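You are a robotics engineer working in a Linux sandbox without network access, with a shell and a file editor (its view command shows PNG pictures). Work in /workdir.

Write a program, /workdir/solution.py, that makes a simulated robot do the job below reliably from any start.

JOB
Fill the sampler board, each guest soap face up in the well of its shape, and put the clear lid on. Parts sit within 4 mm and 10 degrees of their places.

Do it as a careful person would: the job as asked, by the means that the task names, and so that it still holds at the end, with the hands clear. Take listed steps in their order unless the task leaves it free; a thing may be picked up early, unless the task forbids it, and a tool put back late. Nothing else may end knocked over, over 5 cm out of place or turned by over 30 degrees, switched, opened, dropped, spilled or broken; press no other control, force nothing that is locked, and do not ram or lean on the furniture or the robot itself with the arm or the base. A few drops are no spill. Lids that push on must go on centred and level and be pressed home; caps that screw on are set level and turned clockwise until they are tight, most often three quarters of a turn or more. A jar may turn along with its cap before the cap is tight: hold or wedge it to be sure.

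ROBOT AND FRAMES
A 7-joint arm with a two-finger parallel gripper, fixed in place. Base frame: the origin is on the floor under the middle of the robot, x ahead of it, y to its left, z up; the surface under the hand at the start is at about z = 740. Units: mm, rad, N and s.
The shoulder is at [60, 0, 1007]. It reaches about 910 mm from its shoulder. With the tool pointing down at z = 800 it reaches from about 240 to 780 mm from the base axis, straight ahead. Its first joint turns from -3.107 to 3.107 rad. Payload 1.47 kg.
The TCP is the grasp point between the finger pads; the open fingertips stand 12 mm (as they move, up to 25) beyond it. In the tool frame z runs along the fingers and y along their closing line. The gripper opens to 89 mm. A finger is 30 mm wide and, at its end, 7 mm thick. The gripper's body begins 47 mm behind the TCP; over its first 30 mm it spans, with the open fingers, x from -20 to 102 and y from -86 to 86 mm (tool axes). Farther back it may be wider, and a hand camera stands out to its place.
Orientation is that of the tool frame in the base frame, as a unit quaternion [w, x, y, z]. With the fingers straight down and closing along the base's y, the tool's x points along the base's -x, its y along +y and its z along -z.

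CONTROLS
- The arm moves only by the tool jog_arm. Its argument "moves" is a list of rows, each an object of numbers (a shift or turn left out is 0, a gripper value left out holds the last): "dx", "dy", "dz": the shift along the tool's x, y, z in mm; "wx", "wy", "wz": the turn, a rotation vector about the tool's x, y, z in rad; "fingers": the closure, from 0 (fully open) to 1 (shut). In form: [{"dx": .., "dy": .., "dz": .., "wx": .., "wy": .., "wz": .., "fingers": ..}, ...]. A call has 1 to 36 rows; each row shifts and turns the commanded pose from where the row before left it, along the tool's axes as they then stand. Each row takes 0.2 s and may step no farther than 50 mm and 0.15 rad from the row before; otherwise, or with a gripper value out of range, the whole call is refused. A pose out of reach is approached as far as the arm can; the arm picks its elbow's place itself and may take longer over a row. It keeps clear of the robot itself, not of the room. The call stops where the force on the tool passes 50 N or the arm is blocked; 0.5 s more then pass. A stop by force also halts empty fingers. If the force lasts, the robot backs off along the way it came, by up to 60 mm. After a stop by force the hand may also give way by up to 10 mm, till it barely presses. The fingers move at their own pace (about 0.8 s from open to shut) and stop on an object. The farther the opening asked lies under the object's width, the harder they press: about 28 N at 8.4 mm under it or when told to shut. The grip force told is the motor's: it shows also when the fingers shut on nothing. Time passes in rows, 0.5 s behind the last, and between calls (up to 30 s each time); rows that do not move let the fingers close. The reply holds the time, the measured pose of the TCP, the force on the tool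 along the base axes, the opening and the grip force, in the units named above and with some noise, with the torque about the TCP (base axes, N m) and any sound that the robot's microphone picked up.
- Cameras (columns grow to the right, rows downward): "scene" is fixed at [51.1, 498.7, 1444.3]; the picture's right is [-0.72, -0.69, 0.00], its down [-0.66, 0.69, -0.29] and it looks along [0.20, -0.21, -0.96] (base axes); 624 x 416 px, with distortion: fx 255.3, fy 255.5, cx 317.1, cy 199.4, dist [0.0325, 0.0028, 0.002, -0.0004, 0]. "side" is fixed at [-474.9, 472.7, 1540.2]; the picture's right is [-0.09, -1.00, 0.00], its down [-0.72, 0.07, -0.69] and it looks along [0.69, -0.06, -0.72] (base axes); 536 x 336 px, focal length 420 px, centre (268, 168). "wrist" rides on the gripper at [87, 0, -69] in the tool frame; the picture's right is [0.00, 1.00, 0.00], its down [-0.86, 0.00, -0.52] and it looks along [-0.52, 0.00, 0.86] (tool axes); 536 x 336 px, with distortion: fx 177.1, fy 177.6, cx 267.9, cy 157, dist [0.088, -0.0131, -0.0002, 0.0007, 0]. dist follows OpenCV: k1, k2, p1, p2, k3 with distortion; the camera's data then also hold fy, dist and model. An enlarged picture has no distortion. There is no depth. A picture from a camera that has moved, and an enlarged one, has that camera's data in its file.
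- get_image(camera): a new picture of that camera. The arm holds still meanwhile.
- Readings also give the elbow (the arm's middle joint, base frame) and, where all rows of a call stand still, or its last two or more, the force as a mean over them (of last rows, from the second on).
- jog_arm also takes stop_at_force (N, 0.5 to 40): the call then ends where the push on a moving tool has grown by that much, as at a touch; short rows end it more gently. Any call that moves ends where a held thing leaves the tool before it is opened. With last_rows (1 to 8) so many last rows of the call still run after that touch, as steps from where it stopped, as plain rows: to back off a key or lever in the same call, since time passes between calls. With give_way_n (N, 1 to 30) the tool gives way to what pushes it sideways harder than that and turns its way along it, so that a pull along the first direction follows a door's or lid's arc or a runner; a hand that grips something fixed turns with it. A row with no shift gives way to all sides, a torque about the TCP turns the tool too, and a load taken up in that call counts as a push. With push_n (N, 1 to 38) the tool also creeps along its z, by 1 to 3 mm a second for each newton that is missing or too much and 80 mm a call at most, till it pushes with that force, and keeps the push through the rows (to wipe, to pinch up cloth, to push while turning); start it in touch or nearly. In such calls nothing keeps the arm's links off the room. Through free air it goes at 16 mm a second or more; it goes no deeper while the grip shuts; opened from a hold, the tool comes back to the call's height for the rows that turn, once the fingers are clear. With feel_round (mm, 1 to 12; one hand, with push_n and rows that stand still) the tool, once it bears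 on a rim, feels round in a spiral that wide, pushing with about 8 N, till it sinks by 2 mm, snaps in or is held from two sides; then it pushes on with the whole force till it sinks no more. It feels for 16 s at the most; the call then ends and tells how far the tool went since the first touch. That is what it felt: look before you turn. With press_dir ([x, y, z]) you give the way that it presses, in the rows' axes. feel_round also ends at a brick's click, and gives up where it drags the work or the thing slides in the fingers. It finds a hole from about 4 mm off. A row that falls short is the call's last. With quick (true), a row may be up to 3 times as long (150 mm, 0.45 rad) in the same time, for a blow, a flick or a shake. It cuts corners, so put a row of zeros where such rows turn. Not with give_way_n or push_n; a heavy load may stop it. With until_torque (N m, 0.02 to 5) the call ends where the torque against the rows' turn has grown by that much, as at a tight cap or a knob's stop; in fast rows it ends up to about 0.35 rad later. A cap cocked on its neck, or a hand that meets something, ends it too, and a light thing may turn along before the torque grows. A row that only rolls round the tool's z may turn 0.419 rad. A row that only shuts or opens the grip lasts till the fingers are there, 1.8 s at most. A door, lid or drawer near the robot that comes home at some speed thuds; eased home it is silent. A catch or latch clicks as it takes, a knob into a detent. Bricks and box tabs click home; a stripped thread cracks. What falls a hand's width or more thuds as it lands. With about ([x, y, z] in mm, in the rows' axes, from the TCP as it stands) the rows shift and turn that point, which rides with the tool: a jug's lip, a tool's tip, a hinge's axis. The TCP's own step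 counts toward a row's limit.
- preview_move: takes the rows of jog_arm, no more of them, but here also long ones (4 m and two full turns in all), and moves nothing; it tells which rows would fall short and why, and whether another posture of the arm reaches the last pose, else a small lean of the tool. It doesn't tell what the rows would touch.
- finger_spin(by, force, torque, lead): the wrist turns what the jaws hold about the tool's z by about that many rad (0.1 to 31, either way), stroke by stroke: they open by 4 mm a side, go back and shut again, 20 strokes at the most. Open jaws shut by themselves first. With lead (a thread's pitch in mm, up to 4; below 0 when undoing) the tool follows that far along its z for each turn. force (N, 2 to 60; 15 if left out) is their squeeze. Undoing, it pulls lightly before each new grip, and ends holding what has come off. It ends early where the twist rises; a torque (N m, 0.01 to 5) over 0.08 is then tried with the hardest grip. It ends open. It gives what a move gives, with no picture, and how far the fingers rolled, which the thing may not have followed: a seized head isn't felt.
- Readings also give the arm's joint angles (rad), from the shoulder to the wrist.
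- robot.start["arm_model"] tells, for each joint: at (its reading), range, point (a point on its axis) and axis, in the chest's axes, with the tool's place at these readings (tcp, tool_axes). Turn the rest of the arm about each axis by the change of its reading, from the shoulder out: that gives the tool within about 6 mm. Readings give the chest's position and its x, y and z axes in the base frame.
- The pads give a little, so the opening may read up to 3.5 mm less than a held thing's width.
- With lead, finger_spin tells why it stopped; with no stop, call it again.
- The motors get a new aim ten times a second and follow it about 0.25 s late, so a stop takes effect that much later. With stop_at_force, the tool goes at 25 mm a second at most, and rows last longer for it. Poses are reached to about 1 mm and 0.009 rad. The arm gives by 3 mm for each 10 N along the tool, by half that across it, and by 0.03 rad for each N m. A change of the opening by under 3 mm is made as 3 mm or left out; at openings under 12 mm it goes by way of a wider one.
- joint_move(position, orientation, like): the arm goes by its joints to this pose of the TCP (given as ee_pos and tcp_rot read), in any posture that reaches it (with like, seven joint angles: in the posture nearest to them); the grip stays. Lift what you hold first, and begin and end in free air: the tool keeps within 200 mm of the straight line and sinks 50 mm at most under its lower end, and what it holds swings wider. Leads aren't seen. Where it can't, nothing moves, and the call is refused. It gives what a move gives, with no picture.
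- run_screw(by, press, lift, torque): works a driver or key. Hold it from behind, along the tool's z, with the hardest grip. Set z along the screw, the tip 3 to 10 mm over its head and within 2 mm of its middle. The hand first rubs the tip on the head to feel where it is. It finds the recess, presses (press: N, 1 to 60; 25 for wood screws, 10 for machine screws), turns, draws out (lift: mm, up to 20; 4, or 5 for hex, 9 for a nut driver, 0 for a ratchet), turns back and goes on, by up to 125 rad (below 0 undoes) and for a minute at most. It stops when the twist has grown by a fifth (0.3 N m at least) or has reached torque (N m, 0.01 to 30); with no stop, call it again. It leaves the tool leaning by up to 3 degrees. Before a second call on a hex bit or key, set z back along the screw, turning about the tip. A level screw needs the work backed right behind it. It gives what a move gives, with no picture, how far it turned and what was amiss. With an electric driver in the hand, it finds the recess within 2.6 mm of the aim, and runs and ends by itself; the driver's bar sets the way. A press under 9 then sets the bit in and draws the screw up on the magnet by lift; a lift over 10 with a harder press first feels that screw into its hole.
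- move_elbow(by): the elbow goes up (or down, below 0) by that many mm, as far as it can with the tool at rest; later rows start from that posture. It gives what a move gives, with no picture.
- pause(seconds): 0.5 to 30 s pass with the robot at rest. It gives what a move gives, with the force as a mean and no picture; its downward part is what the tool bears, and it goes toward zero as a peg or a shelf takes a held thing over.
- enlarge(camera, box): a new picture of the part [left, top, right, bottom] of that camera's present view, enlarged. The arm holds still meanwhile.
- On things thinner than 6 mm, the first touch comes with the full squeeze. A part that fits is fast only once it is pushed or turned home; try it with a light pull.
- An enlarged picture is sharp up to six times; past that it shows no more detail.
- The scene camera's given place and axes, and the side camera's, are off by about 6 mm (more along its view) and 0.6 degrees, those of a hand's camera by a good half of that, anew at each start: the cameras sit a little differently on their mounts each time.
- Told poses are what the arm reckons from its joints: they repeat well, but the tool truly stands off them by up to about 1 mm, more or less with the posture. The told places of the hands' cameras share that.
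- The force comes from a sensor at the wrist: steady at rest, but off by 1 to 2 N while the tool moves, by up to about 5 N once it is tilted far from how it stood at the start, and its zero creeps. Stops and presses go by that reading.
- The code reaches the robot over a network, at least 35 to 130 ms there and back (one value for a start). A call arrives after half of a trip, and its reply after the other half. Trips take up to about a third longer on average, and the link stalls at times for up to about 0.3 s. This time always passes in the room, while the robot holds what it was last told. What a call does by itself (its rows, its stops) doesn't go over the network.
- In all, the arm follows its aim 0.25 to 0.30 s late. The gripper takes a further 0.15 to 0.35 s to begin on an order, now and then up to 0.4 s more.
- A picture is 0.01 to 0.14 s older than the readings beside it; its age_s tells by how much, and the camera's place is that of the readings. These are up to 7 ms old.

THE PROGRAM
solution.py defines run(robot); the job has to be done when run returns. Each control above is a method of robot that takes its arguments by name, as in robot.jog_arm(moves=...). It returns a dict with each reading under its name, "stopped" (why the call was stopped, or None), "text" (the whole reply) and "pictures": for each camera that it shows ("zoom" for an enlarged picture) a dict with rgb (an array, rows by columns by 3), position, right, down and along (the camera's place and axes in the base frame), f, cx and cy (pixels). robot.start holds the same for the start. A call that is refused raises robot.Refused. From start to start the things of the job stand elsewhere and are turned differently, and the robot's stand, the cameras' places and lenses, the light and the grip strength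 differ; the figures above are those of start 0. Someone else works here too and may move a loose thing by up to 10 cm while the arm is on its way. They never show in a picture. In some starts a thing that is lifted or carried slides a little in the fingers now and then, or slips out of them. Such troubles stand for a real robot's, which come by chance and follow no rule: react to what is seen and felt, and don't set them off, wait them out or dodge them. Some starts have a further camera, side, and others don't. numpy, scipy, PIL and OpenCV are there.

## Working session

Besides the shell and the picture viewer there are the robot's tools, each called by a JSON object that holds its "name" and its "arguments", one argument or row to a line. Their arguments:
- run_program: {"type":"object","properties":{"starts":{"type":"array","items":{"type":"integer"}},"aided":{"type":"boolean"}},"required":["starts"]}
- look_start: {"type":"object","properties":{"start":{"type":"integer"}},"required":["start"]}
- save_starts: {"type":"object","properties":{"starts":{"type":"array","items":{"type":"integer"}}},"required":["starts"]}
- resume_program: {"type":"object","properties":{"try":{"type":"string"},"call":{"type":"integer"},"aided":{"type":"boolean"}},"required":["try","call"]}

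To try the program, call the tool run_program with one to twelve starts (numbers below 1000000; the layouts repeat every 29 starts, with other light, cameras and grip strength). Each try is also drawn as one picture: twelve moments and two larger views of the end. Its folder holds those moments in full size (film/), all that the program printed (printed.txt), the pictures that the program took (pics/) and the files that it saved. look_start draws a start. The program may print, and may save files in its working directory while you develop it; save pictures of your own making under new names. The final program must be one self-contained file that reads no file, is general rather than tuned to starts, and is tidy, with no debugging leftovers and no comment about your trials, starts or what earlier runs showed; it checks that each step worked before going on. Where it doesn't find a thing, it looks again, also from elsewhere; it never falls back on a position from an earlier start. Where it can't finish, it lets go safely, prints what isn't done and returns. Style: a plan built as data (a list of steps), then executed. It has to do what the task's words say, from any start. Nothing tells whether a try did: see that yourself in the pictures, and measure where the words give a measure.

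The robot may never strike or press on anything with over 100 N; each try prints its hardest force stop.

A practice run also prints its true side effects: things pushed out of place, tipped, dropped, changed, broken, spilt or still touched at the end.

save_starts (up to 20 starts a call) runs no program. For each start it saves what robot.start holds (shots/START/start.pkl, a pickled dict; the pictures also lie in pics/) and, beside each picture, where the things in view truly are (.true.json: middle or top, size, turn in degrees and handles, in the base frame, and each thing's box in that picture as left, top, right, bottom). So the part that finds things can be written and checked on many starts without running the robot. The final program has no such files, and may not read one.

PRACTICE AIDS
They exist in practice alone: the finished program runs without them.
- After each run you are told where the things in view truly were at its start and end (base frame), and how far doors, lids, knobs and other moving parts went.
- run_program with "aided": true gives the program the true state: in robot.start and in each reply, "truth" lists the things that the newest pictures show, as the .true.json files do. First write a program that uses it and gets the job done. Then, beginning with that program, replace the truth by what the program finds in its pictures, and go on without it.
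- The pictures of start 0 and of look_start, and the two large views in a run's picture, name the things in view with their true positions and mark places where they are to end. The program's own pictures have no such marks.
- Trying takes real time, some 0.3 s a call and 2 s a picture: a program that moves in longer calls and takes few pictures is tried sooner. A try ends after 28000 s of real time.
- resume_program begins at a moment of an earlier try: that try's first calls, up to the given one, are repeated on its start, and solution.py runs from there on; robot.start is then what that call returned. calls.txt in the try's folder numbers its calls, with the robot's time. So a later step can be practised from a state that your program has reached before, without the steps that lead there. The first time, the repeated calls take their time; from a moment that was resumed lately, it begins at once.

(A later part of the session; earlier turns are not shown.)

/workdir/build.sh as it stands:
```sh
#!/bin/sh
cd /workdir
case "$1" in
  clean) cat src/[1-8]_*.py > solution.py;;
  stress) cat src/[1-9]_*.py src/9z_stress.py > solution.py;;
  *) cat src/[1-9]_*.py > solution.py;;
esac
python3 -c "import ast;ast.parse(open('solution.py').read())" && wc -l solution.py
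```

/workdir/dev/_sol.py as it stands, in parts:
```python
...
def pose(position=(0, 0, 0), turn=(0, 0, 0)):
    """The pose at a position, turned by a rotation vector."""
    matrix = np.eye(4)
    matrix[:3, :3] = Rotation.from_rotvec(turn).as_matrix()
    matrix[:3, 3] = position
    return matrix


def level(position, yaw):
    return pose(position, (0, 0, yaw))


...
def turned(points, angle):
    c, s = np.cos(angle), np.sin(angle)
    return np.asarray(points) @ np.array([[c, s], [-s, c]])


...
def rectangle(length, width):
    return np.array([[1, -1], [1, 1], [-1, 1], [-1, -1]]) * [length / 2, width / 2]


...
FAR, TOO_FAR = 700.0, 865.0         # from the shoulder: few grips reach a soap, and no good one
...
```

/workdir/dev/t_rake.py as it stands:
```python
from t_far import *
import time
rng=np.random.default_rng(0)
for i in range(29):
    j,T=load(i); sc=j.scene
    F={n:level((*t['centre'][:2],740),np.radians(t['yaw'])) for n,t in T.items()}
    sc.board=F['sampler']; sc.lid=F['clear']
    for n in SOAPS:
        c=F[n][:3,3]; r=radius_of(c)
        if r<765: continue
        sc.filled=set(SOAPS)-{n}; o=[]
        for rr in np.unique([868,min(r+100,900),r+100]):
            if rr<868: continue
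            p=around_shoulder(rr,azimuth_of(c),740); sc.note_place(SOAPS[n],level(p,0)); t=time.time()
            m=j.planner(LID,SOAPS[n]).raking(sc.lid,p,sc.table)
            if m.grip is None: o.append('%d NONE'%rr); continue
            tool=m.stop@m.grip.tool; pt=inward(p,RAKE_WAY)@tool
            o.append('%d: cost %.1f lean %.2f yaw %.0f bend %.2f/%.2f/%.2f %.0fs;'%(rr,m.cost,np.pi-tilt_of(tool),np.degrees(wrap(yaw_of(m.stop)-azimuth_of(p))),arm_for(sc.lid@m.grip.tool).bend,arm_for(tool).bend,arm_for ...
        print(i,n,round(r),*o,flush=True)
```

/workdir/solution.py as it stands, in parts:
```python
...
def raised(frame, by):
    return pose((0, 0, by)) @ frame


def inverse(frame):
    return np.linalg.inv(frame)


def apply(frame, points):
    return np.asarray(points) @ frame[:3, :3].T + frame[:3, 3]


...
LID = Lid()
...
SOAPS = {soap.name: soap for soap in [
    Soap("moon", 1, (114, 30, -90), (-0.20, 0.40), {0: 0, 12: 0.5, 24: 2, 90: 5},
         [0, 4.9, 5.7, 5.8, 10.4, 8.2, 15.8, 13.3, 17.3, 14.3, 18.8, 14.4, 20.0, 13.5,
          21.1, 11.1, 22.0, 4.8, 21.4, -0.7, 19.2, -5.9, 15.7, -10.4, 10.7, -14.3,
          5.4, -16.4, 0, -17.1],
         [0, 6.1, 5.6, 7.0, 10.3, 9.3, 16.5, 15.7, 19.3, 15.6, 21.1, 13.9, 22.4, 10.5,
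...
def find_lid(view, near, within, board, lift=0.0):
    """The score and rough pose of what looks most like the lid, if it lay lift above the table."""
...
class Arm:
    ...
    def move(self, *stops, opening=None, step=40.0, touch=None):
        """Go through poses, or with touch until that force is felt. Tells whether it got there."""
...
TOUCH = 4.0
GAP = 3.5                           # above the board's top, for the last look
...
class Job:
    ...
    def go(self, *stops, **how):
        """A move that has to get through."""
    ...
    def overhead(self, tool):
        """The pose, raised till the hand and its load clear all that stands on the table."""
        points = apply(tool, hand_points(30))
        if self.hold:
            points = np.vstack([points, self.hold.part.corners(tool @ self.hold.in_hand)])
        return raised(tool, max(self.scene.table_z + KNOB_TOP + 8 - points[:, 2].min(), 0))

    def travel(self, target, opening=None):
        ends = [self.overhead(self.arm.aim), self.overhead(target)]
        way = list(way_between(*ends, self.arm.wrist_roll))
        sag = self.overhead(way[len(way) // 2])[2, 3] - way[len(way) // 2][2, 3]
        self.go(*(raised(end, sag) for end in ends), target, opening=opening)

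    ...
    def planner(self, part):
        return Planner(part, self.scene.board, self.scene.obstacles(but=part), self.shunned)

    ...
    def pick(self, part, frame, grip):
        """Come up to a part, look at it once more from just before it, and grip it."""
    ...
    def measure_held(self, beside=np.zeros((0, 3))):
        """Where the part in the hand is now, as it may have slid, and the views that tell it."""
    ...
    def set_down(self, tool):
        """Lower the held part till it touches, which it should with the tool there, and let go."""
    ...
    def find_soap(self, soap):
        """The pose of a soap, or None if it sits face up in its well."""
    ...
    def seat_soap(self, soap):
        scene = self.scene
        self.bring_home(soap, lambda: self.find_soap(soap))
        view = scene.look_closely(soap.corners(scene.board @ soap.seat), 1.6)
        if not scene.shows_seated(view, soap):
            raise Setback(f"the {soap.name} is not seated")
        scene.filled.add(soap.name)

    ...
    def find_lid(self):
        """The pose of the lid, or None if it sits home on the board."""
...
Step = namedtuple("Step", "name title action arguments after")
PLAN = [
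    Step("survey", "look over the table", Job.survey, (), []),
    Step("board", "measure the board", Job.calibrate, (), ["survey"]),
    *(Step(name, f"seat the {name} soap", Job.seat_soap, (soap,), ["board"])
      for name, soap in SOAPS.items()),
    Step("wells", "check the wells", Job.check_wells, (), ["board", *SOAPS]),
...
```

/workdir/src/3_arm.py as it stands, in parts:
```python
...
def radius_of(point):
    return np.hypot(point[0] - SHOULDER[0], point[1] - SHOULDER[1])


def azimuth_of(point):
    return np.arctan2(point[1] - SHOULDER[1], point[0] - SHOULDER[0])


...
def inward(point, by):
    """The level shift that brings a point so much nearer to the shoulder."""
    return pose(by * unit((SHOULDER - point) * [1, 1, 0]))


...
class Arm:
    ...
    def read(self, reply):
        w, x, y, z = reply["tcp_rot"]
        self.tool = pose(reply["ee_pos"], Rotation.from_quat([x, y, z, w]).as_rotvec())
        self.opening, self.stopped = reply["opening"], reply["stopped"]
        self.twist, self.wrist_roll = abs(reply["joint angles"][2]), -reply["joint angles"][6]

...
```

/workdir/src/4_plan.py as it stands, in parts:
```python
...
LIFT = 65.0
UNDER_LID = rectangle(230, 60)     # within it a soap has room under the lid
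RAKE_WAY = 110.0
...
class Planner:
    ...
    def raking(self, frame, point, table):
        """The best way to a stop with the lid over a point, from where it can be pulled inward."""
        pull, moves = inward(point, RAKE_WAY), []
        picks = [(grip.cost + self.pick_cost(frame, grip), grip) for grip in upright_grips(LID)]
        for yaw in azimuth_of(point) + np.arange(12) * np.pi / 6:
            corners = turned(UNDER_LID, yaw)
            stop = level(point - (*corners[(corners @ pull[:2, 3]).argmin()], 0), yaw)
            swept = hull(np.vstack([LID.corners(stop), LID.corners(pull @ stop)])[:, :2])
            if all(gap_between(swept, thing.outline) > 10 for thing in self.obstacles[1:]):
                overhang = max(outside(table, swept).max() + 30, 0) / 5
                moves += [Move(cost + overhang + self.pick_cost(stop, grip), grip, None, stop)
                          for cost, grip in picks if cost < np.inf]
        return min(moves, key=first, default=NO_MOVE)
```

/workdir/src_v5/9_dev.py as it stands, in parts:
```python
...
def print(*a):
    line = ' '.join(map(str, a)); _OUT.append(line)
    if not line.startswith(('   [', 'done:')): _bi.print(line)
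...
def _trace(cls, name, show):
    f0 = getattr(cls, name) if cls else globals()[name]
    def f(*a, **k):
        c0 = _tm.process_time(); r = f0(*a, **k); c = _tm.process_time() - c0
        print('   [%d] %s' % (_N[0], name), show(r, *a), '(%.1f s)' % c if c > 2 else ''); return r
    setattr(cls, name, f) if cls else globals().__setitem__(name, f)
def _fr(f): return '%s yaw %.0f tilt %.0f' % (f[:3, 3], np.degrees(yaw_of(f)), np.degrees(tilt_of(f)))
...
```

```bash
cd /workdir && python3 - <<'EOF'
def sub(f,a,b):
    s=open('src/'+f).read(); assert s.count(a)==1,(f,a,s.count(a)); open('src/'+f,'w').write(s.replace(a,b))
sub('4_plan.py','''        for yaw in azimuth_of(point) + np.arange(12) * np.pi / 6:
            corners = turned(UNDER_LID, yaw)
            stop = level(point - (*corners[(corners @ pull[:2, 3]).argmin()], 0), yaw)
            swept''','''        stops = [level(point, azimuth_of(point) + yaw) @ pose((*corner, 0))
                 for yaw in np.arange(12) * np.pi / 6 for corner in UNDER_LID]
        for stop in [stop for stop in stops if radius_of(stop[:3, 3]) < radius_of(point)]:
            swept''')
sub('4_plan.py',"UNDER_LID = rectangle(230, 60)     # within it a soap has room under the lid","UNDER_LID = rectangle(230, 60)     # a soap whose middle lies within this has room under the lid")
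EOF
cd dev && python3 t_rake.py
```

```text
1 diamond 852 868: cost 3.3 lean 0.23 yaw 150 bend 0.52/0.96/0.62 1s; 900: cost 5.4 lean 0.38 yaw 150 bend 0.43/0.81/0.49 1s; 952: cost 9.2 lean 0.53 yaw 0 bend 0.85/0.59/0.21 1s;
1 square 814 868: cost 5.2 lean 0.38 yaw 120 bend 0.43/0.70/0.38 0s; 900: cost 7.5 lean 0.45 yaw 120 bend 0.42/0.69/0.32 0s; 913: cost 8.6 lean 0.53 yaw 120 bend 0.43/0.58/0.22 0s;
2 heart 793 868: cost 3.6 lean 0.23 yaw 30 bend 0.74/0.96/0.62 1s; 892: cost 5.0 lean 0.30 yaw 30 bend 0.53/0.82/0.48 1s;
3 clover 767 868: cost 4.1 lean 0.37 yaw -120 bend 0.62/0.80/0.46 1s;
3 oval 778 868: cost 3.6 lean 0.23 yaw -30 bend 0.88/0.96/0.62 1s; 877: cost 4.3 lean 0.30 yaw -30 bend 0.90/0.85/0.54 1s;
4 triangle 832 868: cost 3.1 lean 0.23 yaw -150 bend 0.64/0.96/0.62 1s; 900: cost 5.2 lean 0.38 yaw -150 bend 0.42/0.81/0.49 1s; 932: cost 7.1 lean 0.45 yaw -180 bend 0.49/0.66/0.30 1s;
17 triangle 826 868: cost 7.4 lean 0.23 yaw 180 bend 0.60/0.88/0.56 1s; 900: cost 6.0 lean 0.37 yaw 180 bend 0.46/0.68/0.36 1s; 925: cost 7.2 lean 0.45 yaw 150 bend 0.77/0.63/0.29 1s;
18 square 779 868: cost 3.6 lean 0.23 yaw -150 bend 0.65/0.96/0.62 1s; 879: cost 4.3 lean 0.30 yaw -150 bend 0.69/0.86/0.54 1s;
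19 diamond 788 868: cost 9.6 lean 0.67 yaw -120 bend 1.29/0.49/0.25 0s; 888: cost 11.6 lean 0.67 yaw 120 bend 1.27/0.42/0.12 0s;
19 oval 797 868: cost 6.1 lean 0.23 yaw -30 bend 0.70/0.96/0.62 0s; 897: cost 5.2 lean 0.37 yaw -30 bend 0.74/0.80/0.48 0s;
20 oval 851 868: cost 3.3 lean 0.23 yaw 30 bend 0.52/0.96/0.62 1s; 900: cost 5.3 lean 0.37 yaw 30 bend 0.44/0.81/0.49 1s; 951: cost 9.8 lean 0.53 yaw -30 bend 0.47/0.59/0.21 1s;
24 square 803 868: cost 3.4 lean 0.23 yaw -30 bend 0.54/0.96/0.62 1s; 900: cost 5.2 lean 0.37 yaw -30 bend 0.53/0.81/0.49 1s; 902: cost 5.5 lean 0.37 yaw -30 bend 0.53/0.83/0.49 1s;
25 diamond 786 868: cost 3.6 lean 0.23 yaw 150 bend 0.66/0.96/0.62 1s; 886: cost 4.7 lean 0.30 yaw 150 bend 0.70/0.89/0.55 1s;
27 square 801 868: cost 3.5 lean 0.23 yaw -30 bend 0.45/0.96/0.62 1s; 900: cost 5.3 lean 0.37 yaw 30 bend 0.68/0.81/0.49 1s; 900: cost 5.5 lean 0.37 yaw 30 bend 0.68/0.82/0.49 1s;
28 oval 845 868: cost 3.4 lean 0.23 yaw -30 bend 0.50/0.96/0.62 1s; 900: cost 5.3 lean 0.38 yaw -30 bend 0.50/0.81/0.49 1s; 944: cost 8.7 lean 0.52 yaw 150 bend 0.92/0.55/0.19 1s;
```

```bash
cd /workdir && cat >> src/9_dev.py <<'EOF'
_trace(Planner, 'raking', lambda r, p, f, pt, t: 'point %s r %.0f cost %.1f %s' % (pt, radius_of(pt), r.cost, '' if r.stop is None else _fr(r.stop)))
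EOF
cat > src/9y_far.py.txt <<'EOF'


# ======== FAR TEST: shove the farthest soap outward with the lid, then seat only that one ========
_FAR = []
def _push(job):
    global UNDER_LID
    sc = job.scene; job.too_far = set(SOAPS)
    if not _FAR:
        _FAR.append(max((s for s in SOAPS.values() if sc.places[s.name]), key=lambda s: radius_of(sc.places[s.name][0])))
    soap = _FAR[0]
    point = job.find_soap(soap)[:3, 3] * [1, 1, 0] + [0, 0, sc.table_z]
    end = apply(inward(point, -RAKE_WAY), point)
    lid = job.find_lid(); keep = UNDER_LID; UNDER_LID = np.array([[185.0, 0], [-185.0, 0]])
    try: move = job.planner(LID, soap).raking(lid, end, sc.table)
    finally: UNDER_LID = keep
    if move.cost == np.inf: print('TEST: no room to push'); return
    job.pick(LID, lid, move.grip)
    start = inward(end, RAKE_WAY) @ raised(move.stop, GAP) @ inverse(job.hold.in_hand)
    job.travel(job.overhead(start)); job.measure_held()
    start = inward(end, RAKE_WAY) @ raised(move.stop, GAP) @ inverse(job.hold.in_hand)
    job.go(start, step=4, touch=TOUCH)
    job.go(inward(end, -RAKE_WAY) @ start, inward(end, -RAKE_WAY + 10) @ start, step=5, touch=8)
    job.go(job.overhead(job.arm.aim), step=20)
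    job.set_down(lid @ move.grip.tool)
    print('TEST: pushed the', soap.name, 'from', round(radius_of(point)))
    for camera in ('scene', 'side'): sc.first_views.pop(camera, None)
def _far(job): job.seat_soap(_FAR[0])
PLAN[2:] = [Step("push", "TEST push", _push, (), ["board"]), Step("far", "TEST seat", _far, (), ["push"])]
EOF
python3 - <<'EOF'
s=open('build.sh').read()
s=s.replace('  *) cat','  far) cat src/[1-9]_*.py src/9y_far.py.txt > solution.py;;\n  *) cat')
open('build.sh','w').write(s)
EOF
./build.sh
```

```text
1929 solution.py
```

{"name": "run_program", "arguments": {
  "starts": [5021]
}}

```text
start 5021: the program ran to its end; ended at 396 s after 270 calls; force stops 0; side effects: none; picture: runs/022_start5021/film.png
truly, at the start (base frame, mm): sampler board middle [434.0, -302.0, 750.0], turned -52.0 degrees; heart guest soap middle [636.0, -100.0, 752.0], turned 128.0 degrees; star guest soap middle [401.0, -474.0, 752.0], turned 60.0 degrees; hexagon guest soap middle [621.0, -275.0, 752.0], turned -4.0 degrees; oval guest soap middle [722.0, 2.0, 752.0], turned 17.0 degrees; moon guest soap middle [266.0, -319.0, 752.0], turned -99.0 degrees; clover guest soap middle [534.0, 16.0, 752.0], turned 46.0 degrees; drop guest soap middle [191.0, -355.0, 752.0], turned -38.0 degrees; square guest soap middle [507.0, -123.0, 752.0], turned -171.0 degrees; triangle guest soap middle [870.0, -192.0, 752.0], turned -22.0 degrees; diamond guest soap middle [632.0, 48.0, 752.0], turned 75.0 degrees; clear sampler lid middle [291.0, -620.0, 771.0], turned 148.0 degrees
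truly, at the end (base frame, mm): sampler board middle [434.0, -302.0, 750.0], turned -52.0 degrees; heart guest soap middle [388.0, -194.0, 762.0], turned -52.0 degrees; star guest soap middle [422.0, -239.0, 762.0], turned 92.0 degrees; hexagon guest soap middle [459.0, -284.0, 762.0], turned 8.0 degrees; oval guest soap middle [493.0, -329.0, 762.0], turned 128.0 degrees; moon guest soap middle [528.0, -373.0, 762.0], turned -52.0 degrees; clover guest soap middle [342.0, -230.0, 762.0], turned 38.0 degrees; drop guest soap middle [377.0, -275.0, 762.0], turned -53.0 degrees; square guest soap middle [411.0, -321.0, 762.0], turned 127.0 degrees; triangle guest soap middle [446.0, -372.0, 762.0], turned -173.0 degrees; diamond guest soap middle [480.0, -411.0, 762.0], turned -52.0 degrees; clear sampler lid middle [435.0, -303.0, 780.0], turned -52.0 degrees
seat the moon soap: the moon slipped out of the fingers
seat the clover soap: the clover slipped out of the fingers
seat the drop soap: the drop is not where it was
calls 270 pics 117 real 322 cpu 29
```

{"name": "resume_program", "arguments": {
  "try": "021_start5021",
  "call": 61
}}

```text
start 5021: the program ran to its end; ended at 469 s after 245 calls; force stops 0; side effects: none; picture: runs/023_start5021/film.png
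truly, at the start (base frame, mm): sampler board middle [434.0, -302.0, 750.0], turned -52.0 degrees; heart guest soap middle [636.0, -100.0, 752.0], turned 128.0 degrees; star guest soap middle [401.0, -474.0, 752.0], turned 60.0 degrees; hexagon guest soap middle [621.0, -275.0, 752.0], turned -4.0 degrees; oval guest soap middle [722.0, 2.0, 752.0], turned 17.0 degrees; moon guest soap middle [266.0, -319.0, 752.0], turned -99.0 degrees; clover guest soap middle [534.0, 16.0, 752.0], turned 46.0 degrees; drop guest soap middle [191.0, -355.0, 752.0], turned -38.0 degrees; square guest soap middle [507.0, -123.0, 752.0], turned -171.0 degrees; triangle guest soap middle [870.0, -192.0, 752.0], turned -22.0 degrees; diamond guest soap middle [632.0, 48.0, 752.0], turned 75.0 degrees; clear sampler lid middle [291.0, -620.0, 771.0], turned 148.0 degrees
truly, at the end (base frame, mm): sampler board middle [434.0, -302.0, 750.0], turned -52.0 degrees; heart guest soap middle [389.0, -194.0, 762.0], turned -53.0 degrees; star guest soap middle [422.0, -239.0, 762.0], turned 92.0 degrees; hexagon guest soap middle [458.0, -285.0, 762.0], turned 8.0 degrees; oval guest soap middle [493.0, -329.0, 762.0], turned 127.0 degrees; moon guest soap middle [527.0, -373.0, 762.0], turned -52.0 degrees; clover guest soap middle [342.0, -230.0, 762.0], turned 37.0 degrees; drop guest soap middle [377.0, -275.0, 762.0], turned -52.0 degrees; square guest soap middle [411.0, -321.0, 762.0], turned 127.0 degrees; triangle guest soap middle [442.0, -363.0, 762.0], turned 68.0 degrees; diamond guest soap middle [480.0, -411.0, 762.0], turned -52.0 degrees; clear sampler lid middle [435.0, -303.0, 780.0], turned -52.0 degrees
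seat the triangle soap: the triangle is out of reach for now
seat the triangle soap: the triangle is out of reach for now
seat the triangle soap: the triangle is out of reach for now
seat the drop soap: the drop was not found
calls 245 pics 112 real 320 cpu 34
```

```bash
cd /workdir && grep -n -v "fit see_board\|fit shows_seated\|glimpse_board\|panel_evidence\|misfit\|fit_held_soap q 0.[89]\|fit_held.* q 1\|fit_soap_again q 0.[89]\|fit_soap_again q 1" runs/023_start5021/dev.txt | sed 's/array//g; s/  */ /g' | cut -c1-170; ls runs/023_start5021/pics/*.png | xargs -n1 basename | tr '\n' ' '
```

```text
1:done: look over the table
10: [14] solve_mount (([-0.69, 3.59, -4.68, 2.19, 2.81, -0.54]), ([ 434.96, -300.42, 739.61]), np.float64(-52.38), np.float64(0.56)) 
11:done: measure the board
16:done: seat the moon soap
21:done: seat the star soap
22: [25] fit_standing_soap triangle q 0.98 n 186 face 1.00 [-2.69 -0.3 -0.22] 
24: [25] best_move cost inf direct 
25:seat the triangle soap: the triangle is out of reach for now
26: [30] fit_standing_soap triangle q 1.00 n 186 face 1.00 [-2.71 -0.37 -0.19] 
28: [30] best_move cost inf direct 
29:seat the triangle soap: the triangle is out of reach for now
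30: [35] fit_standing_soap triangle q 1.00 n 186 face 1.00 [-2.71 -0.28 -0.22] 
32: [35] best_move cost inf direct 
33:seat the triangle soap: the triangle is out of reach for now
34: [40] fit_standing_soap heart q 1.00 n 182 face 1.00 [ 2.42 2.01 -0.23] 
36: [40] best_move cost 1.2 direct 
39: [45] pick ('heart', ([635.41, -97.73, 739.37]), 'tilt 0.00 width 35.7 opening 35.6 roll 1.35 twist 0.34', ([-0.94, -0.36, 0.06, 0.84, -0.3 , -2.67])) 
46: [51] stop: stopped in row 12: the force on the tool changed by as much as was asked; the commanded po [0.3, 0.3, 0.2] 35.6
47: [51] short [ 0.86 -0.25 0.73 3.53 -0.01 -1.35]
49:done: seat the heart soap
50: [58] fit_standing_soap hexagon q 1.00 n 185 face 0.96 [-0.19 -0.03 -0.27] 
52: [58] best_move cost 0.6 direct 
55: [63] pick ('hexagon', ([ 621.11, -273.1 , 739.33]), 'tilt 0.00 width 36.4 opening 36.3 roll -0.16 twist 0.06', ([-0.02, -0.1 , 0.17, -1.79, -3.38, -2.5 ])) 
65: [71] stop: stopped in row 12: the force on the tool changed by as much as was asked; the commanded po [0.0, 0.3, 0.0] 36.3
66: [71] short [ 0.44 -0.62 1.57 -0.7 1.39 3.77]
68:done: seat the hexagon soap
69: [78] fit_standing_soap clover q 0.94 n 192 face 1.00 [-0.51 0.14 0.03] 
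71: [78] best_move cost 0.9 direct 
74: [83] pick ('clover', ([533.21, 18.06, 739.63]), 'tilt 0.00 width 34.4 opening 34.5 roll -0.15 twist 0.30', ([-0.67, -0.21, 0.31, 2.1 , -0.76, 0.95])) 
82:done: seat the clover soap
83: [95] fit_standing_soap diamond q 1.00 n 173 face 1.00 [0. 1.35 0.14] 
85: [95] best_move cost 1.3 direct 
88: [100] pick ('diamond', ([631.31, 49.99, 739.74]), 'tilt 0.00 width 28.9 opening 28.8 roll 0.07 twist 0.26', ([-0.24, -0.25, -0.02, 0.31, -1.2 , -3.98])) 
96:done: seat the diamond soap
97: [112] fit_standing_soap square q 0.96 n 185 face 1.00 [ 0.57 -1.51 -0.19] 
99: [112] best_move cost 0.8 direct 
102: [117] pick ('square', ([ 507.24, -120.78, 739.42]), 'tilt 0.00 width 34.0 opening 34.0 roll 0.41 twist 0.03', ([-0.89, -0.12, -0.6 , 0.32, 4.75, 1.22])) 
109: [123] stop: stopped in row 13: the force on the tool changed by as much as was asked; the commanded po [0.1, 0.2, 0.2] 34.0
110: [123] short [ 0.52 -0.63 0.94 4.94 -1.74 0.13]
112:done: seat the square soap
113:seat the drop soap: the drop was not found
114: [148] fit_standing_soap drop q 0.97 n 163 face 1.00 [2.28 1.45 0.27] 
116: [148] best_move cost 1.7 direct 
119: [153] pick ('drop', ([ 191.8 , -354.43, 739.88]), 'tilt 0.00 width 29.0 opening 28.8 roll -0.45 twist 0.52', ([ -0.01, 0.11, -0.9 , -3.58, 0.52, -14.32])) 
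127:done: seat the drop soap
128: [165] fit_standing_soap oval q 0.99 n 186 face 1.00 [ 0.29 0.24 -0.24] 
130: [165] best_move cost 1.5 direct 
133: [170] pick ('oval', ([721.57, 3.95, 739.37]), 'tilt 0.00 width 28.0 opening 28.1 roll -1.25 twist 0.07', ([ 0.29, -0.09, 0.24, -0.73, 4.1 , 5.47])) 
140: [176] stop: stopped in row 13: the force on the tool changed by as much as was asked; the commanded po [0.0, 0.5, 0.2] 28.1
141: [176] short [ 0.03 -0.12 1.33 -3.24 3.24 0.46]
143:done: seat the oval soap
144: [183] fit_standing_soap triangle q 0.99 n 186 face 1.00 [-2.83 -0.26 -0.16] 
146: [183] best_move cost inf direct 
147: [186] fit find_lid q 0.91 n 409 [-0.76 2.13 -0.17 -0.3 -0.55 -3.71]
148: [186] raking point [ 901.91 -243.21 739.61] r 876 cost 3.8 [ 783.07 -241.68 739.61] yaw -166 tilt 0 
149: [188] fit measure_again q 0.93 n 315 [-0.59 0.22 0.27 0.06 -0.28 -0.82]
150: [191] fit measure_again q 0.95 n 260 [ 0.43 0.14 -0.27 -0. -0.46 -1.22]
151: [191] pick ('lid', ([ 292.58, -619.25, 739.44]), 'tilt 0.30 width 27.8 opening 27.6 roll -0.28 twist 0.43', ([ 0.85, -0.06, 0.11, -2.01, 1.43, 3.39])) 
152: [194] fit_held_lid q 0.90 n 288 [ 0.35 0.34 0.46 1.97 30.14 -9.73] 
153: [201] stop: stopped in row 11: the force on the tool changed by as much as was asked; the commanded po [0.1, 0.6, -2.5] 27.6
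154: [201] short [-0. 0.75 12.26 2.35 -2.43 -5.64]
155: [207] fit_standing_soap triangle q 0.98 n 162 face 1.00 [-1.13 -1.81 -0.16] 
157: [207] best_move cost 5.6 direct 
160: [212] pick ('triangle', ([ 822.06, -220.52, 739.44]), 'tilt 0.38 width 36.7 opening 36.8 roll 0.08 twist 0.15', ([ 1.04, -0.17, -0.23, 1.32, 0.7 , 8.78])) 
168:done: seat the triangle soap
181:done: check the wells
182: [227] fit find_lid q 0.88 n 431 [-1.8 -0.5 0.05 -0.29 -0.31 3.58]
183: [227] best_move cost 0.3 direct 
184: [229] fit measure_again q 0.88 n 375 [ 0.15 -0.27 -0.08 -0.09 -0.23 -2.66]
185: [232] fit measure_again q 1.00 n 259 [ 0.69 0.63 -0.07 -0.11 0.01 -1.55]
186: [232] pick ('lid', ([ 287.23, -597.86, 739.66]), 'tilt 0.00 width 27.8 opening 27.6 roll 0.12 twist 0.28', ([-0.02, -0.65, -0.63, 0.59, 2.9 , 3.35])) 
190: [239] fit_held_lid q 0.98 n 263 [-0. 0.06 -0.05 0.62 -0.11 -0.23] 
193: [240] stop: stopped in row 13: the force on the tool changed by as much as was asked; the commanded po [0.1, 0.4, -2.5] 27.6
194: [240] short [ 0.42 -0.33 5.03 -0.9 6.43 1.18]
195:done: put the lid on
196: [245] fit check_lid q 0.94 n 406 [ 0.5 -0.65 -0.14 -0.53 -8.06 3.79]
197:done: check the lid
198:calls 245 pics 112 real 320 cpu 34
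077_wrist.png 080_wrist.png 082_wrist.png 085_zoom.png 087_zoom.png 089_zoom.png 092_zoom.png 094_zoom.png 096_wrist.png 097_zoom.png 098_zoom.png 101_wrist.png 102_zoom.png 103_zoom.png 105_wrist.png 106_zoom.png 111_wrist.png 112_zoom.png 117_wrist.png 118_zoom.png 123_wrist.png 124_zoom.png 126_zoom.png 130_zoom.png 132_zoom.png 133_wrist.png 136_zoom.png 141_zoom.png 144_wrist.png 145_zoom.png 147_zoom.png 150_zoom.png 153_zoom.png 154_wrist.png 156_zoom.png 158_zoom.png 164_zoom.png 166_wrist.png 167_zoom.png 169_zoom.png 173_zoom.png 175_zoom.png 176_wrist.png 178_zoom.png 183_zoom.png 185_wrist.png 186_zoom.png 188_zoom.png 192_zoom.png 194_zoom.png 195_wrist.png 197_zoom.png 202_zoom.png 204_wrist.png 205_zoom.png 207_zoom.png 211_zoom.png 213_zoom.png 214_wrist.png 216_zoom.png 222_zoom.png 224_wrist.png 226_wrist.png 228_wrist.png 230_wrist.png 235_wrist.png 237_wrist.png 239_wrist.png 241_wrist.png 243_wrist.png 244_zoom.png 246_zoom.png 250_zoom.png 252_zoom.png 253_wrist.png 255_zoom.png 259_zoom.png 262_wrist.png 263_zoom.png 265_zoom.png 268_zoom.png 270_zoom.png 271_wrist.png 273_zoom.png 279_zoom.png 281_wrist.png 282_zoom.png 284_wrist.png 285_zoom.png 288_wrist.png 291_wrist.png 293_zoom.png 294_zoom.png 308_wrist.png 309_zoom.png 311_zoom.png 314_zoom.png 316_zoom.png 317_wrist.png 319_zoom.png 324_zoom.png 326_wrist.png 327_zoom.png 329_wrist.png 330_zoom.png 332_wrist.png 335_wrist.png 337_zoom.png 338_zoom.png 339_wrist.png 341_zoom.png 342_zoom.png 349_zoom.png 
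```

```bash
cd /workdir && ./build.sh far
```

```text
1957 solution.py
```

{"name": "run_program", "arguments": {
  "starts": [1,20,28,4,17,24]
}}

```text
start 1: the program ran to its end; ended at 100 s after 54 calls; force stops 0; side effects: none; picture: runs/024_start1/film.png
truly, at the start (base frame, mm): sampler board middle [593.0, 200.0, 750.0], turned 147.0 degrees; heart guest soap middle [386.0, 375.0, 752.0], turned -111.0 degrees; star guest soap middle [606.0, -19.0, 752.0], turned 11.0 degrees; hexagon guest soap middle [491.0, 433.0, 752.0], turned -160.0 degrees; oval guest soap middle [563.0, 570.0, 752.0], turned 83.0 degrees; moon guest soap middle [415.0, -104.0, 752.0], turned 111.0 degrees; clover guest soap middle [608.0, 380.0, 752.0], turned 1.0 degrees; drop guest soap middle [701.0, -48.0, 752.0], turned -100.0 degrees; square guest soap middle [758.0, 418.0, 752.0], turned -4.0 degrees; triangle guest soap middle [398.0, 530.0, 752.0], turned -11.0 degrees; diamond guest soap middle [709.0, 552.0, 752.0], turned 161.0 degrees; clear sampler lid middle [505.0, -307.0, 771.0], turned 43.0 degrees
truly, at the end (base frame, mm): sampler board middle [593.0, 200.0, 750.0], turned 147.0 degrees; heart guest soap middle [386.0, 375.0, 752.0], turned -111.0 degrees; star guest soap middle [606.0, -19.0, 752.0], turned 11.0 degrees; hexagon guest soap middle [491.0, 433.0, 752.0], turned -160.0 degrees; oval guest soap middle [563.0, 570.0, 752.0], turned 83.0 degrees; moon guest soap middle [415.0, -104.0, 752.0], turned 111.0 degrees; clover guest soap middle [608.0, 380.0, 752.0], turned 1.0 degrees; drop guest soap middle [701.0, -48.0, 752.0], turned -100.0 degrees; square guest soap middle [758.0, 418.0, 752.0], turned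 -4.0 degrees; triangle guest soap middle [398.0, 530.0, 752.0], turned -11.0 degrees; diamond guest soap middle [513.0, 288.0, 762.0], turned -32.0 degrees; clear sampler lid middle [505.0, -307.0, 771.0], turned 43.0 degrees
TEST: no room to push
calls 54 pics 22 real 101 cpu 10

start 20: the program ran to its end; ended at 197 s after 86 calls; force stops 0; side effects: none; picture: runs/024_start20/film.png
truly, at the start (base frame, mm): sampler board middle [606.0, 60.0, 750.0], turned -179.0 degrees; heart guest soap middle [450.0, 226.0, 752.0], turned -71.0 degrees; star guest soap middle [551.0, -86.0, 752.0], turned -163.0 degrees; hexagon guest soap middle [409.0, 604.0, 752.0], turned -139.0 degrees; oval guest soap middle [777.0, 459.0, 752.0], turned -167.0 degrees; moon guest soap middle [369.0, -27.0, 752.0], turned -35.0 degrees; clover guest soap middle [407.0, 419.0, 752.0], turned -53.0 degrees; drop guest soap middle [359.0, 72.0, 752.0], turned -117.0 degrees; square guest soap middle [534.0, 284.0, 752.0], turned 93.0 degrees; triangle guest soap middle [529.0, 199.0, 752.0], turned 17.0 degrees; diamond guest soap middle [648.0, 227.0, 752.0], turned -8.0 degrees; clear sampler lid middle [554.0, -211.0, 771.0], turned -7.0 degrees
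truly, at the end (base frame, mm): sampler board middle [606.0, 60.0, 750.0], turned -179.0 degrees; heart guest soap middle [450.0, 226.0, 752.0], turned -71.0 degrees; star guest soap middle [551.0, -86.0, 752.0], turned -163.0 degrees; hexagon guest soap middle [409.0, 604.0, 752.0], turned -139.0 degrees; oval guest soap middle [550.0, 29.0, 762.0], turned 175.0 degrees; moon guest soap middle [369.0, -27.0, 752.0], turned -35.0 degrees; clover guest soap middle [407.0, 419.0, 752.0], turned -53.0 degrees; drop guest soap middle [359.0, 72.0, 752.0], turned -117.0 degrees; square guest soap middle [534.0, 284.0, 752.0], turned 93.0 degrees; triangle guest soap middle [529.0, 199.0, 752.0], turned 17.0 degrees; diamond guest soap middle [648.0, 227.0, 752.0], turned -8.0 degrees; clear sampler lid middle [529.0, -307.0, 771.0], turned -119.0 degrees
TEST: pushed the oval from 849
calls 86 pics 33 real 194 cpu 24

start 28: the program ran to its end; ended at 98 s after 50 calls; force stops 0; side effects: none; picture: runs/024_start28/film.png
truly, at the start (base frame, mm): sampler board middle [433.0, 201.0, 750.0], turned -166.0 degrees; heart guest soap middle [609.0, 397.0, 752.0], turned -14.0 degrees; star guest soap middle [699.0, 8.0, 752.0], turned -49.0 degrees; hexagon guest soap middle [427.0, 543.0, 752.0], turned 97.0 degrees; oval guest soap middle [656.0, 599.0, 752.0], turned 74.0 degrees; moon guest soap middle [390.0, 5.0, 752.0], turned 9.0 degrees; clover guest soap middle [402.0, 611.0, 752.0], turned -77.0 degrees; drop guest soap middle [575.0, 10.0, 752.0], turned 133.0 degrees; square guest soap middle [469.0, 372.0, 752.0], turned 147.0 degrees; triangle guest soap middle [417.0, 442.0, 752.0], turned -44.0 degrees; diamond guest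 soap middle [646.0, 107.0, 752.0], turned -123.0 degrees; clear sampler lid middle [464.0, -187.0, 771.0], turned -142.0 degrees
truly, at the end (base frame, mm): sampler board middle [433.0, 201.0, 750.0], turned -166.0 degrees; heart guest soap middle [609.0, 397.0, 752.0], turned -14.0 degrees; star guest soap middle [699.0, 8.0, 752.0], turned -49.0 degrees; hexagon guest soap middle [427.0, 543.0, 752.0], turned 97.0 degrees; oval guest soap middle [385.0, 159.0, 762.0], turned -167.0 degrees; moon guest soap middle [390.0, 5.0, 752.0], turned 9.0 degrees; clover guest soap middle [402.0, 611.0, 752.0], turned -77.0 degrees; drop guest soap middle [575.0, 10.0, 752.0], turned 133.0 degrees; square guest soap middle [469.0, 372.0, 752.0], turned 147.0 degrees; triangle guest soap middle [417.0, 442.0, 752.0], turned -44.0 degrees; diamond guest soap middle [646.0, 107.0, 752.0], turned -123.0 degrees; clear sampler lid middle [464.0, -187.0, 771.0], turned -142.0 degrees
TEST: no room to push
calls 50 pics 22 real 95 cpu 12

start 4: the program ran to its end; ended at 138 s after 68 calls; force stops 0; side effects: none; picture: runs/024_start4/film.png
truly, at the start (base frame, mm): sampler board middle [434.0, -302.0, 750.0], turned -52.0 degrees; heart guest soap middle [636.0, -100.0, 752.0], turned 128.0 degrees; star guest soap middle [401.0, -474.0, 752.0], turned 60.0 degrees; hexagon guest soap middle [621.0, -275.0, 752.0], turned -4.0 degrees; oval guest soap middle [722.0, 2.0, 752.0], turned 17.0 degrees; moon guest soap middle [266.0, -319.0, 752.0], turned -99.0 degrees; clover guest soap middle [534.0, 16.0, 752.0], turned 46.0 degrees; drop guest soap middle [191.0, -355.0, 752.0], turned -38.0 degrees; square guest soap middle [507.0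, -123.0, 752.0], turned -171.0 degrees; triangle guest soap middle [870.0, -192.0, 752.0], turned -22.0 degrees; diamond guest soap middle [632.0, 48.0, 752.0], turned 75.0 degrees; clear sampler lid middle [291.0, -620.0, 771.0], turned 148.0 degrees
truly, at the end (base frame, mm): sampler board middle [434.0, -302.0, 750.0], turned -52.0 degrees; heart guest soap middle [636.0, -100.0, 752.0], turned 128.0 degrees; star guest soap middle [401.0, -474.0, 752.0], turned 60.0 degrees; hexagon guest soap middle [621.0, -275.0, 752.0], turned -4.0 degrees; oval guest soap middle [722.0, 2.0, 752.0], turned 17.0 degrees; moon guest soap middle [266.0, -319.0, 752.0], turned -99.0 degrees; clover guest soap middle [534.0, 16.0, 752.0], turned 46.0 degrees; drop guest soap middle [191.0, -355.0, 752.0], turned -38.0 degrees; square guest soap middle [507.0, -123.0, 752.0], turned -171.0 degrees; triangle guest soap middle [447.0, -371.0, 762.0], turned -172.0 degrees; diamond guest soap middle [632.0, 48.0, 752.0], turned 75.0 degrees; clear sampler lid middle [292.0, -621.0, 771.0], turned 148.0 degrees
TEST: pushed the triangle from 833
calls 68 pics 26 real 139 cpu 11

start 17: the program ran to its end; ended at 286 s after 125 calls; force stops 0; side effects: none; picture: runs/024_start17/film.png
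truly, at the start (base frame, mm): sampler board middle [530.0, 157.0, 750.0], turned -89.0 degrees; heart guest soap middle [391.0, 450.0, 752.0], turned -32.0 degrees; star guest soap middle [700.0, 45.0, 752.0], turned -19.0 degrees; hexagon guest soap middle [388.0, 253.0, 752.0], turned 76.0 degrees; oval guest soap middle [646.0, 289.0, 752.0], turned 29.0 degrees; moon guest soap middle [376.0, 74.0, 752.0], turned -167.0 degrees; clover guest soap middle [407.0, 530.0, 752.0], turned -48.0 degrees; drop guest soap middle [396.0, -10.0, 752.0], turned 54.0 degrees; square guest soap middle [511.0, 391.0, 752.0], turned -130.0 degrees; triangle guest soap middle [602.0, 623.0, 752.0], turned -16.0 degrees; diamond guest soap middle [655.0, 169.0, 752.0], turned -54.0 degrees; clear sampler lid middle [634.0, -213.0, 771.0], turned -164.0 degrees
truly, at the end (base frame, mm): sampler board middle [530.0, 157.0, 750.0], turned -89.0 degrees; heart guest soap middle [391.0, 450.0, 752.0], turned -32.0 degrees; star guest soap middle [700.0, 45.0, 752.0], turned -19.0 degrees; hexagon guest soap middle [388.0, 253.0, 752.0], turned 76.0 degrees; oval guest soap middle [646.0, 289.0, 752.0], turned 29.0 degrees; moon guest soap middle [376.0, 74.0, 752.0], turned -167.0 degrees; clover guest soap middle [407.0, 530.0, 752.0], turned -48.0 degrees; drop guest soap middle [396.0, -10.0, 752.0], turned 54.0 degrees; square guest soap middle [511.0, 391.0, 752.0], turned -130.0 degrees; triangle guest soap middle [506.0, 101.0, 762.0], turned -89.0 degrees; diamond guest soap middle [655.0, 169.0, 752.0], turned -54.0 degrees; clear sampler lid middle [657.0, -230.0, 771.0], turned -179.0 degrees
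TEST push: a move fell short (out of reach)
TEST: pushed the triangle from 845
TEST seat: the triangle slipped out of the fingers
calls 125 pics 45 real 269 cpu 27

start 24: the program ran to its end; ended at 146 s after 74 calls; force stops 0; side effects: none; picture: runs/024_start24/film.png
truly, at the start (base frame, mm): sampler board middle [611.0, 93.0, 750.0], turned -179.0 degrees; heart guest soap middle [434.0, 393.0, 752.0], turned 83.0 degrees; star guest soap middle [282.0, 176.0, 752.0], turned 18.0 degrees; hexagon guest soap middle [379.0, 217.0, 752.0], turned -41.0 degrees; oval guest soap middle [515.0, 229.0, 752.0], turned 57.0 degrees; moon guest soap middle [312.0, 112.0, 752.0], turned 84.0 degrees; clover guest soap middle [335.0, 418.0, 752.0], turned 53.0 degrees; drop guest soap middle [389.0, -97.0, 752.0], turned 99.0 degrees; square guest soap middle [636.0, 559.0, 752.0], turned -142.0 degrees; triangle guest soap middle [426.0, 292.0, 752.0], turned -21.0 degrees; diamond guest soap middle [306.0, 543.0, 752.0], turned -32.0 degrees; clear sampler lid middle [449.0, -297.0, 771.0], turned -155.0 degrees
truly, at the end (base frame, mm): sampler board middle [611.0, 93.0, 750.0], turned -179.0 degrees; heart guest soap middle [434.0, 393.0, 752.0], turned 83.0 degrees; star guest soap middle [282.0, 176.0, 752.0], turned 18.0 degrees; hexagon guest soap middle [379.0, 217.0, 752.0], turned -41.0 degrees; oval guest soap middle [515.0, 229.0, 752.0], turned 57.0 degrees; moon guest soap middle [312.0, 112.0, 752.0], turned 84.0 degrees; clover guest soap middle [335.0, 418.0, 752.0], turned 53.0 degrees; drop guest soap middle [389.0, -97.0, 752.0], turned 99.0 degrees; square guest soap middle [610.0, 124.0, 762.0], turned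 -90.0 degrees; triangle guest soap middle [426.0, 292.0, 752.0], turned -21.0 degrees; diamond guest soap middle [306.0, 543.0, 752.0], turned -32.0 degrees; clear sampler lid middle [451.0, -295.0, 771.0], turned -155.0 degrees
TEST: pushed the square from 803
calls 74 pics 30 real 142 cpu 13
```

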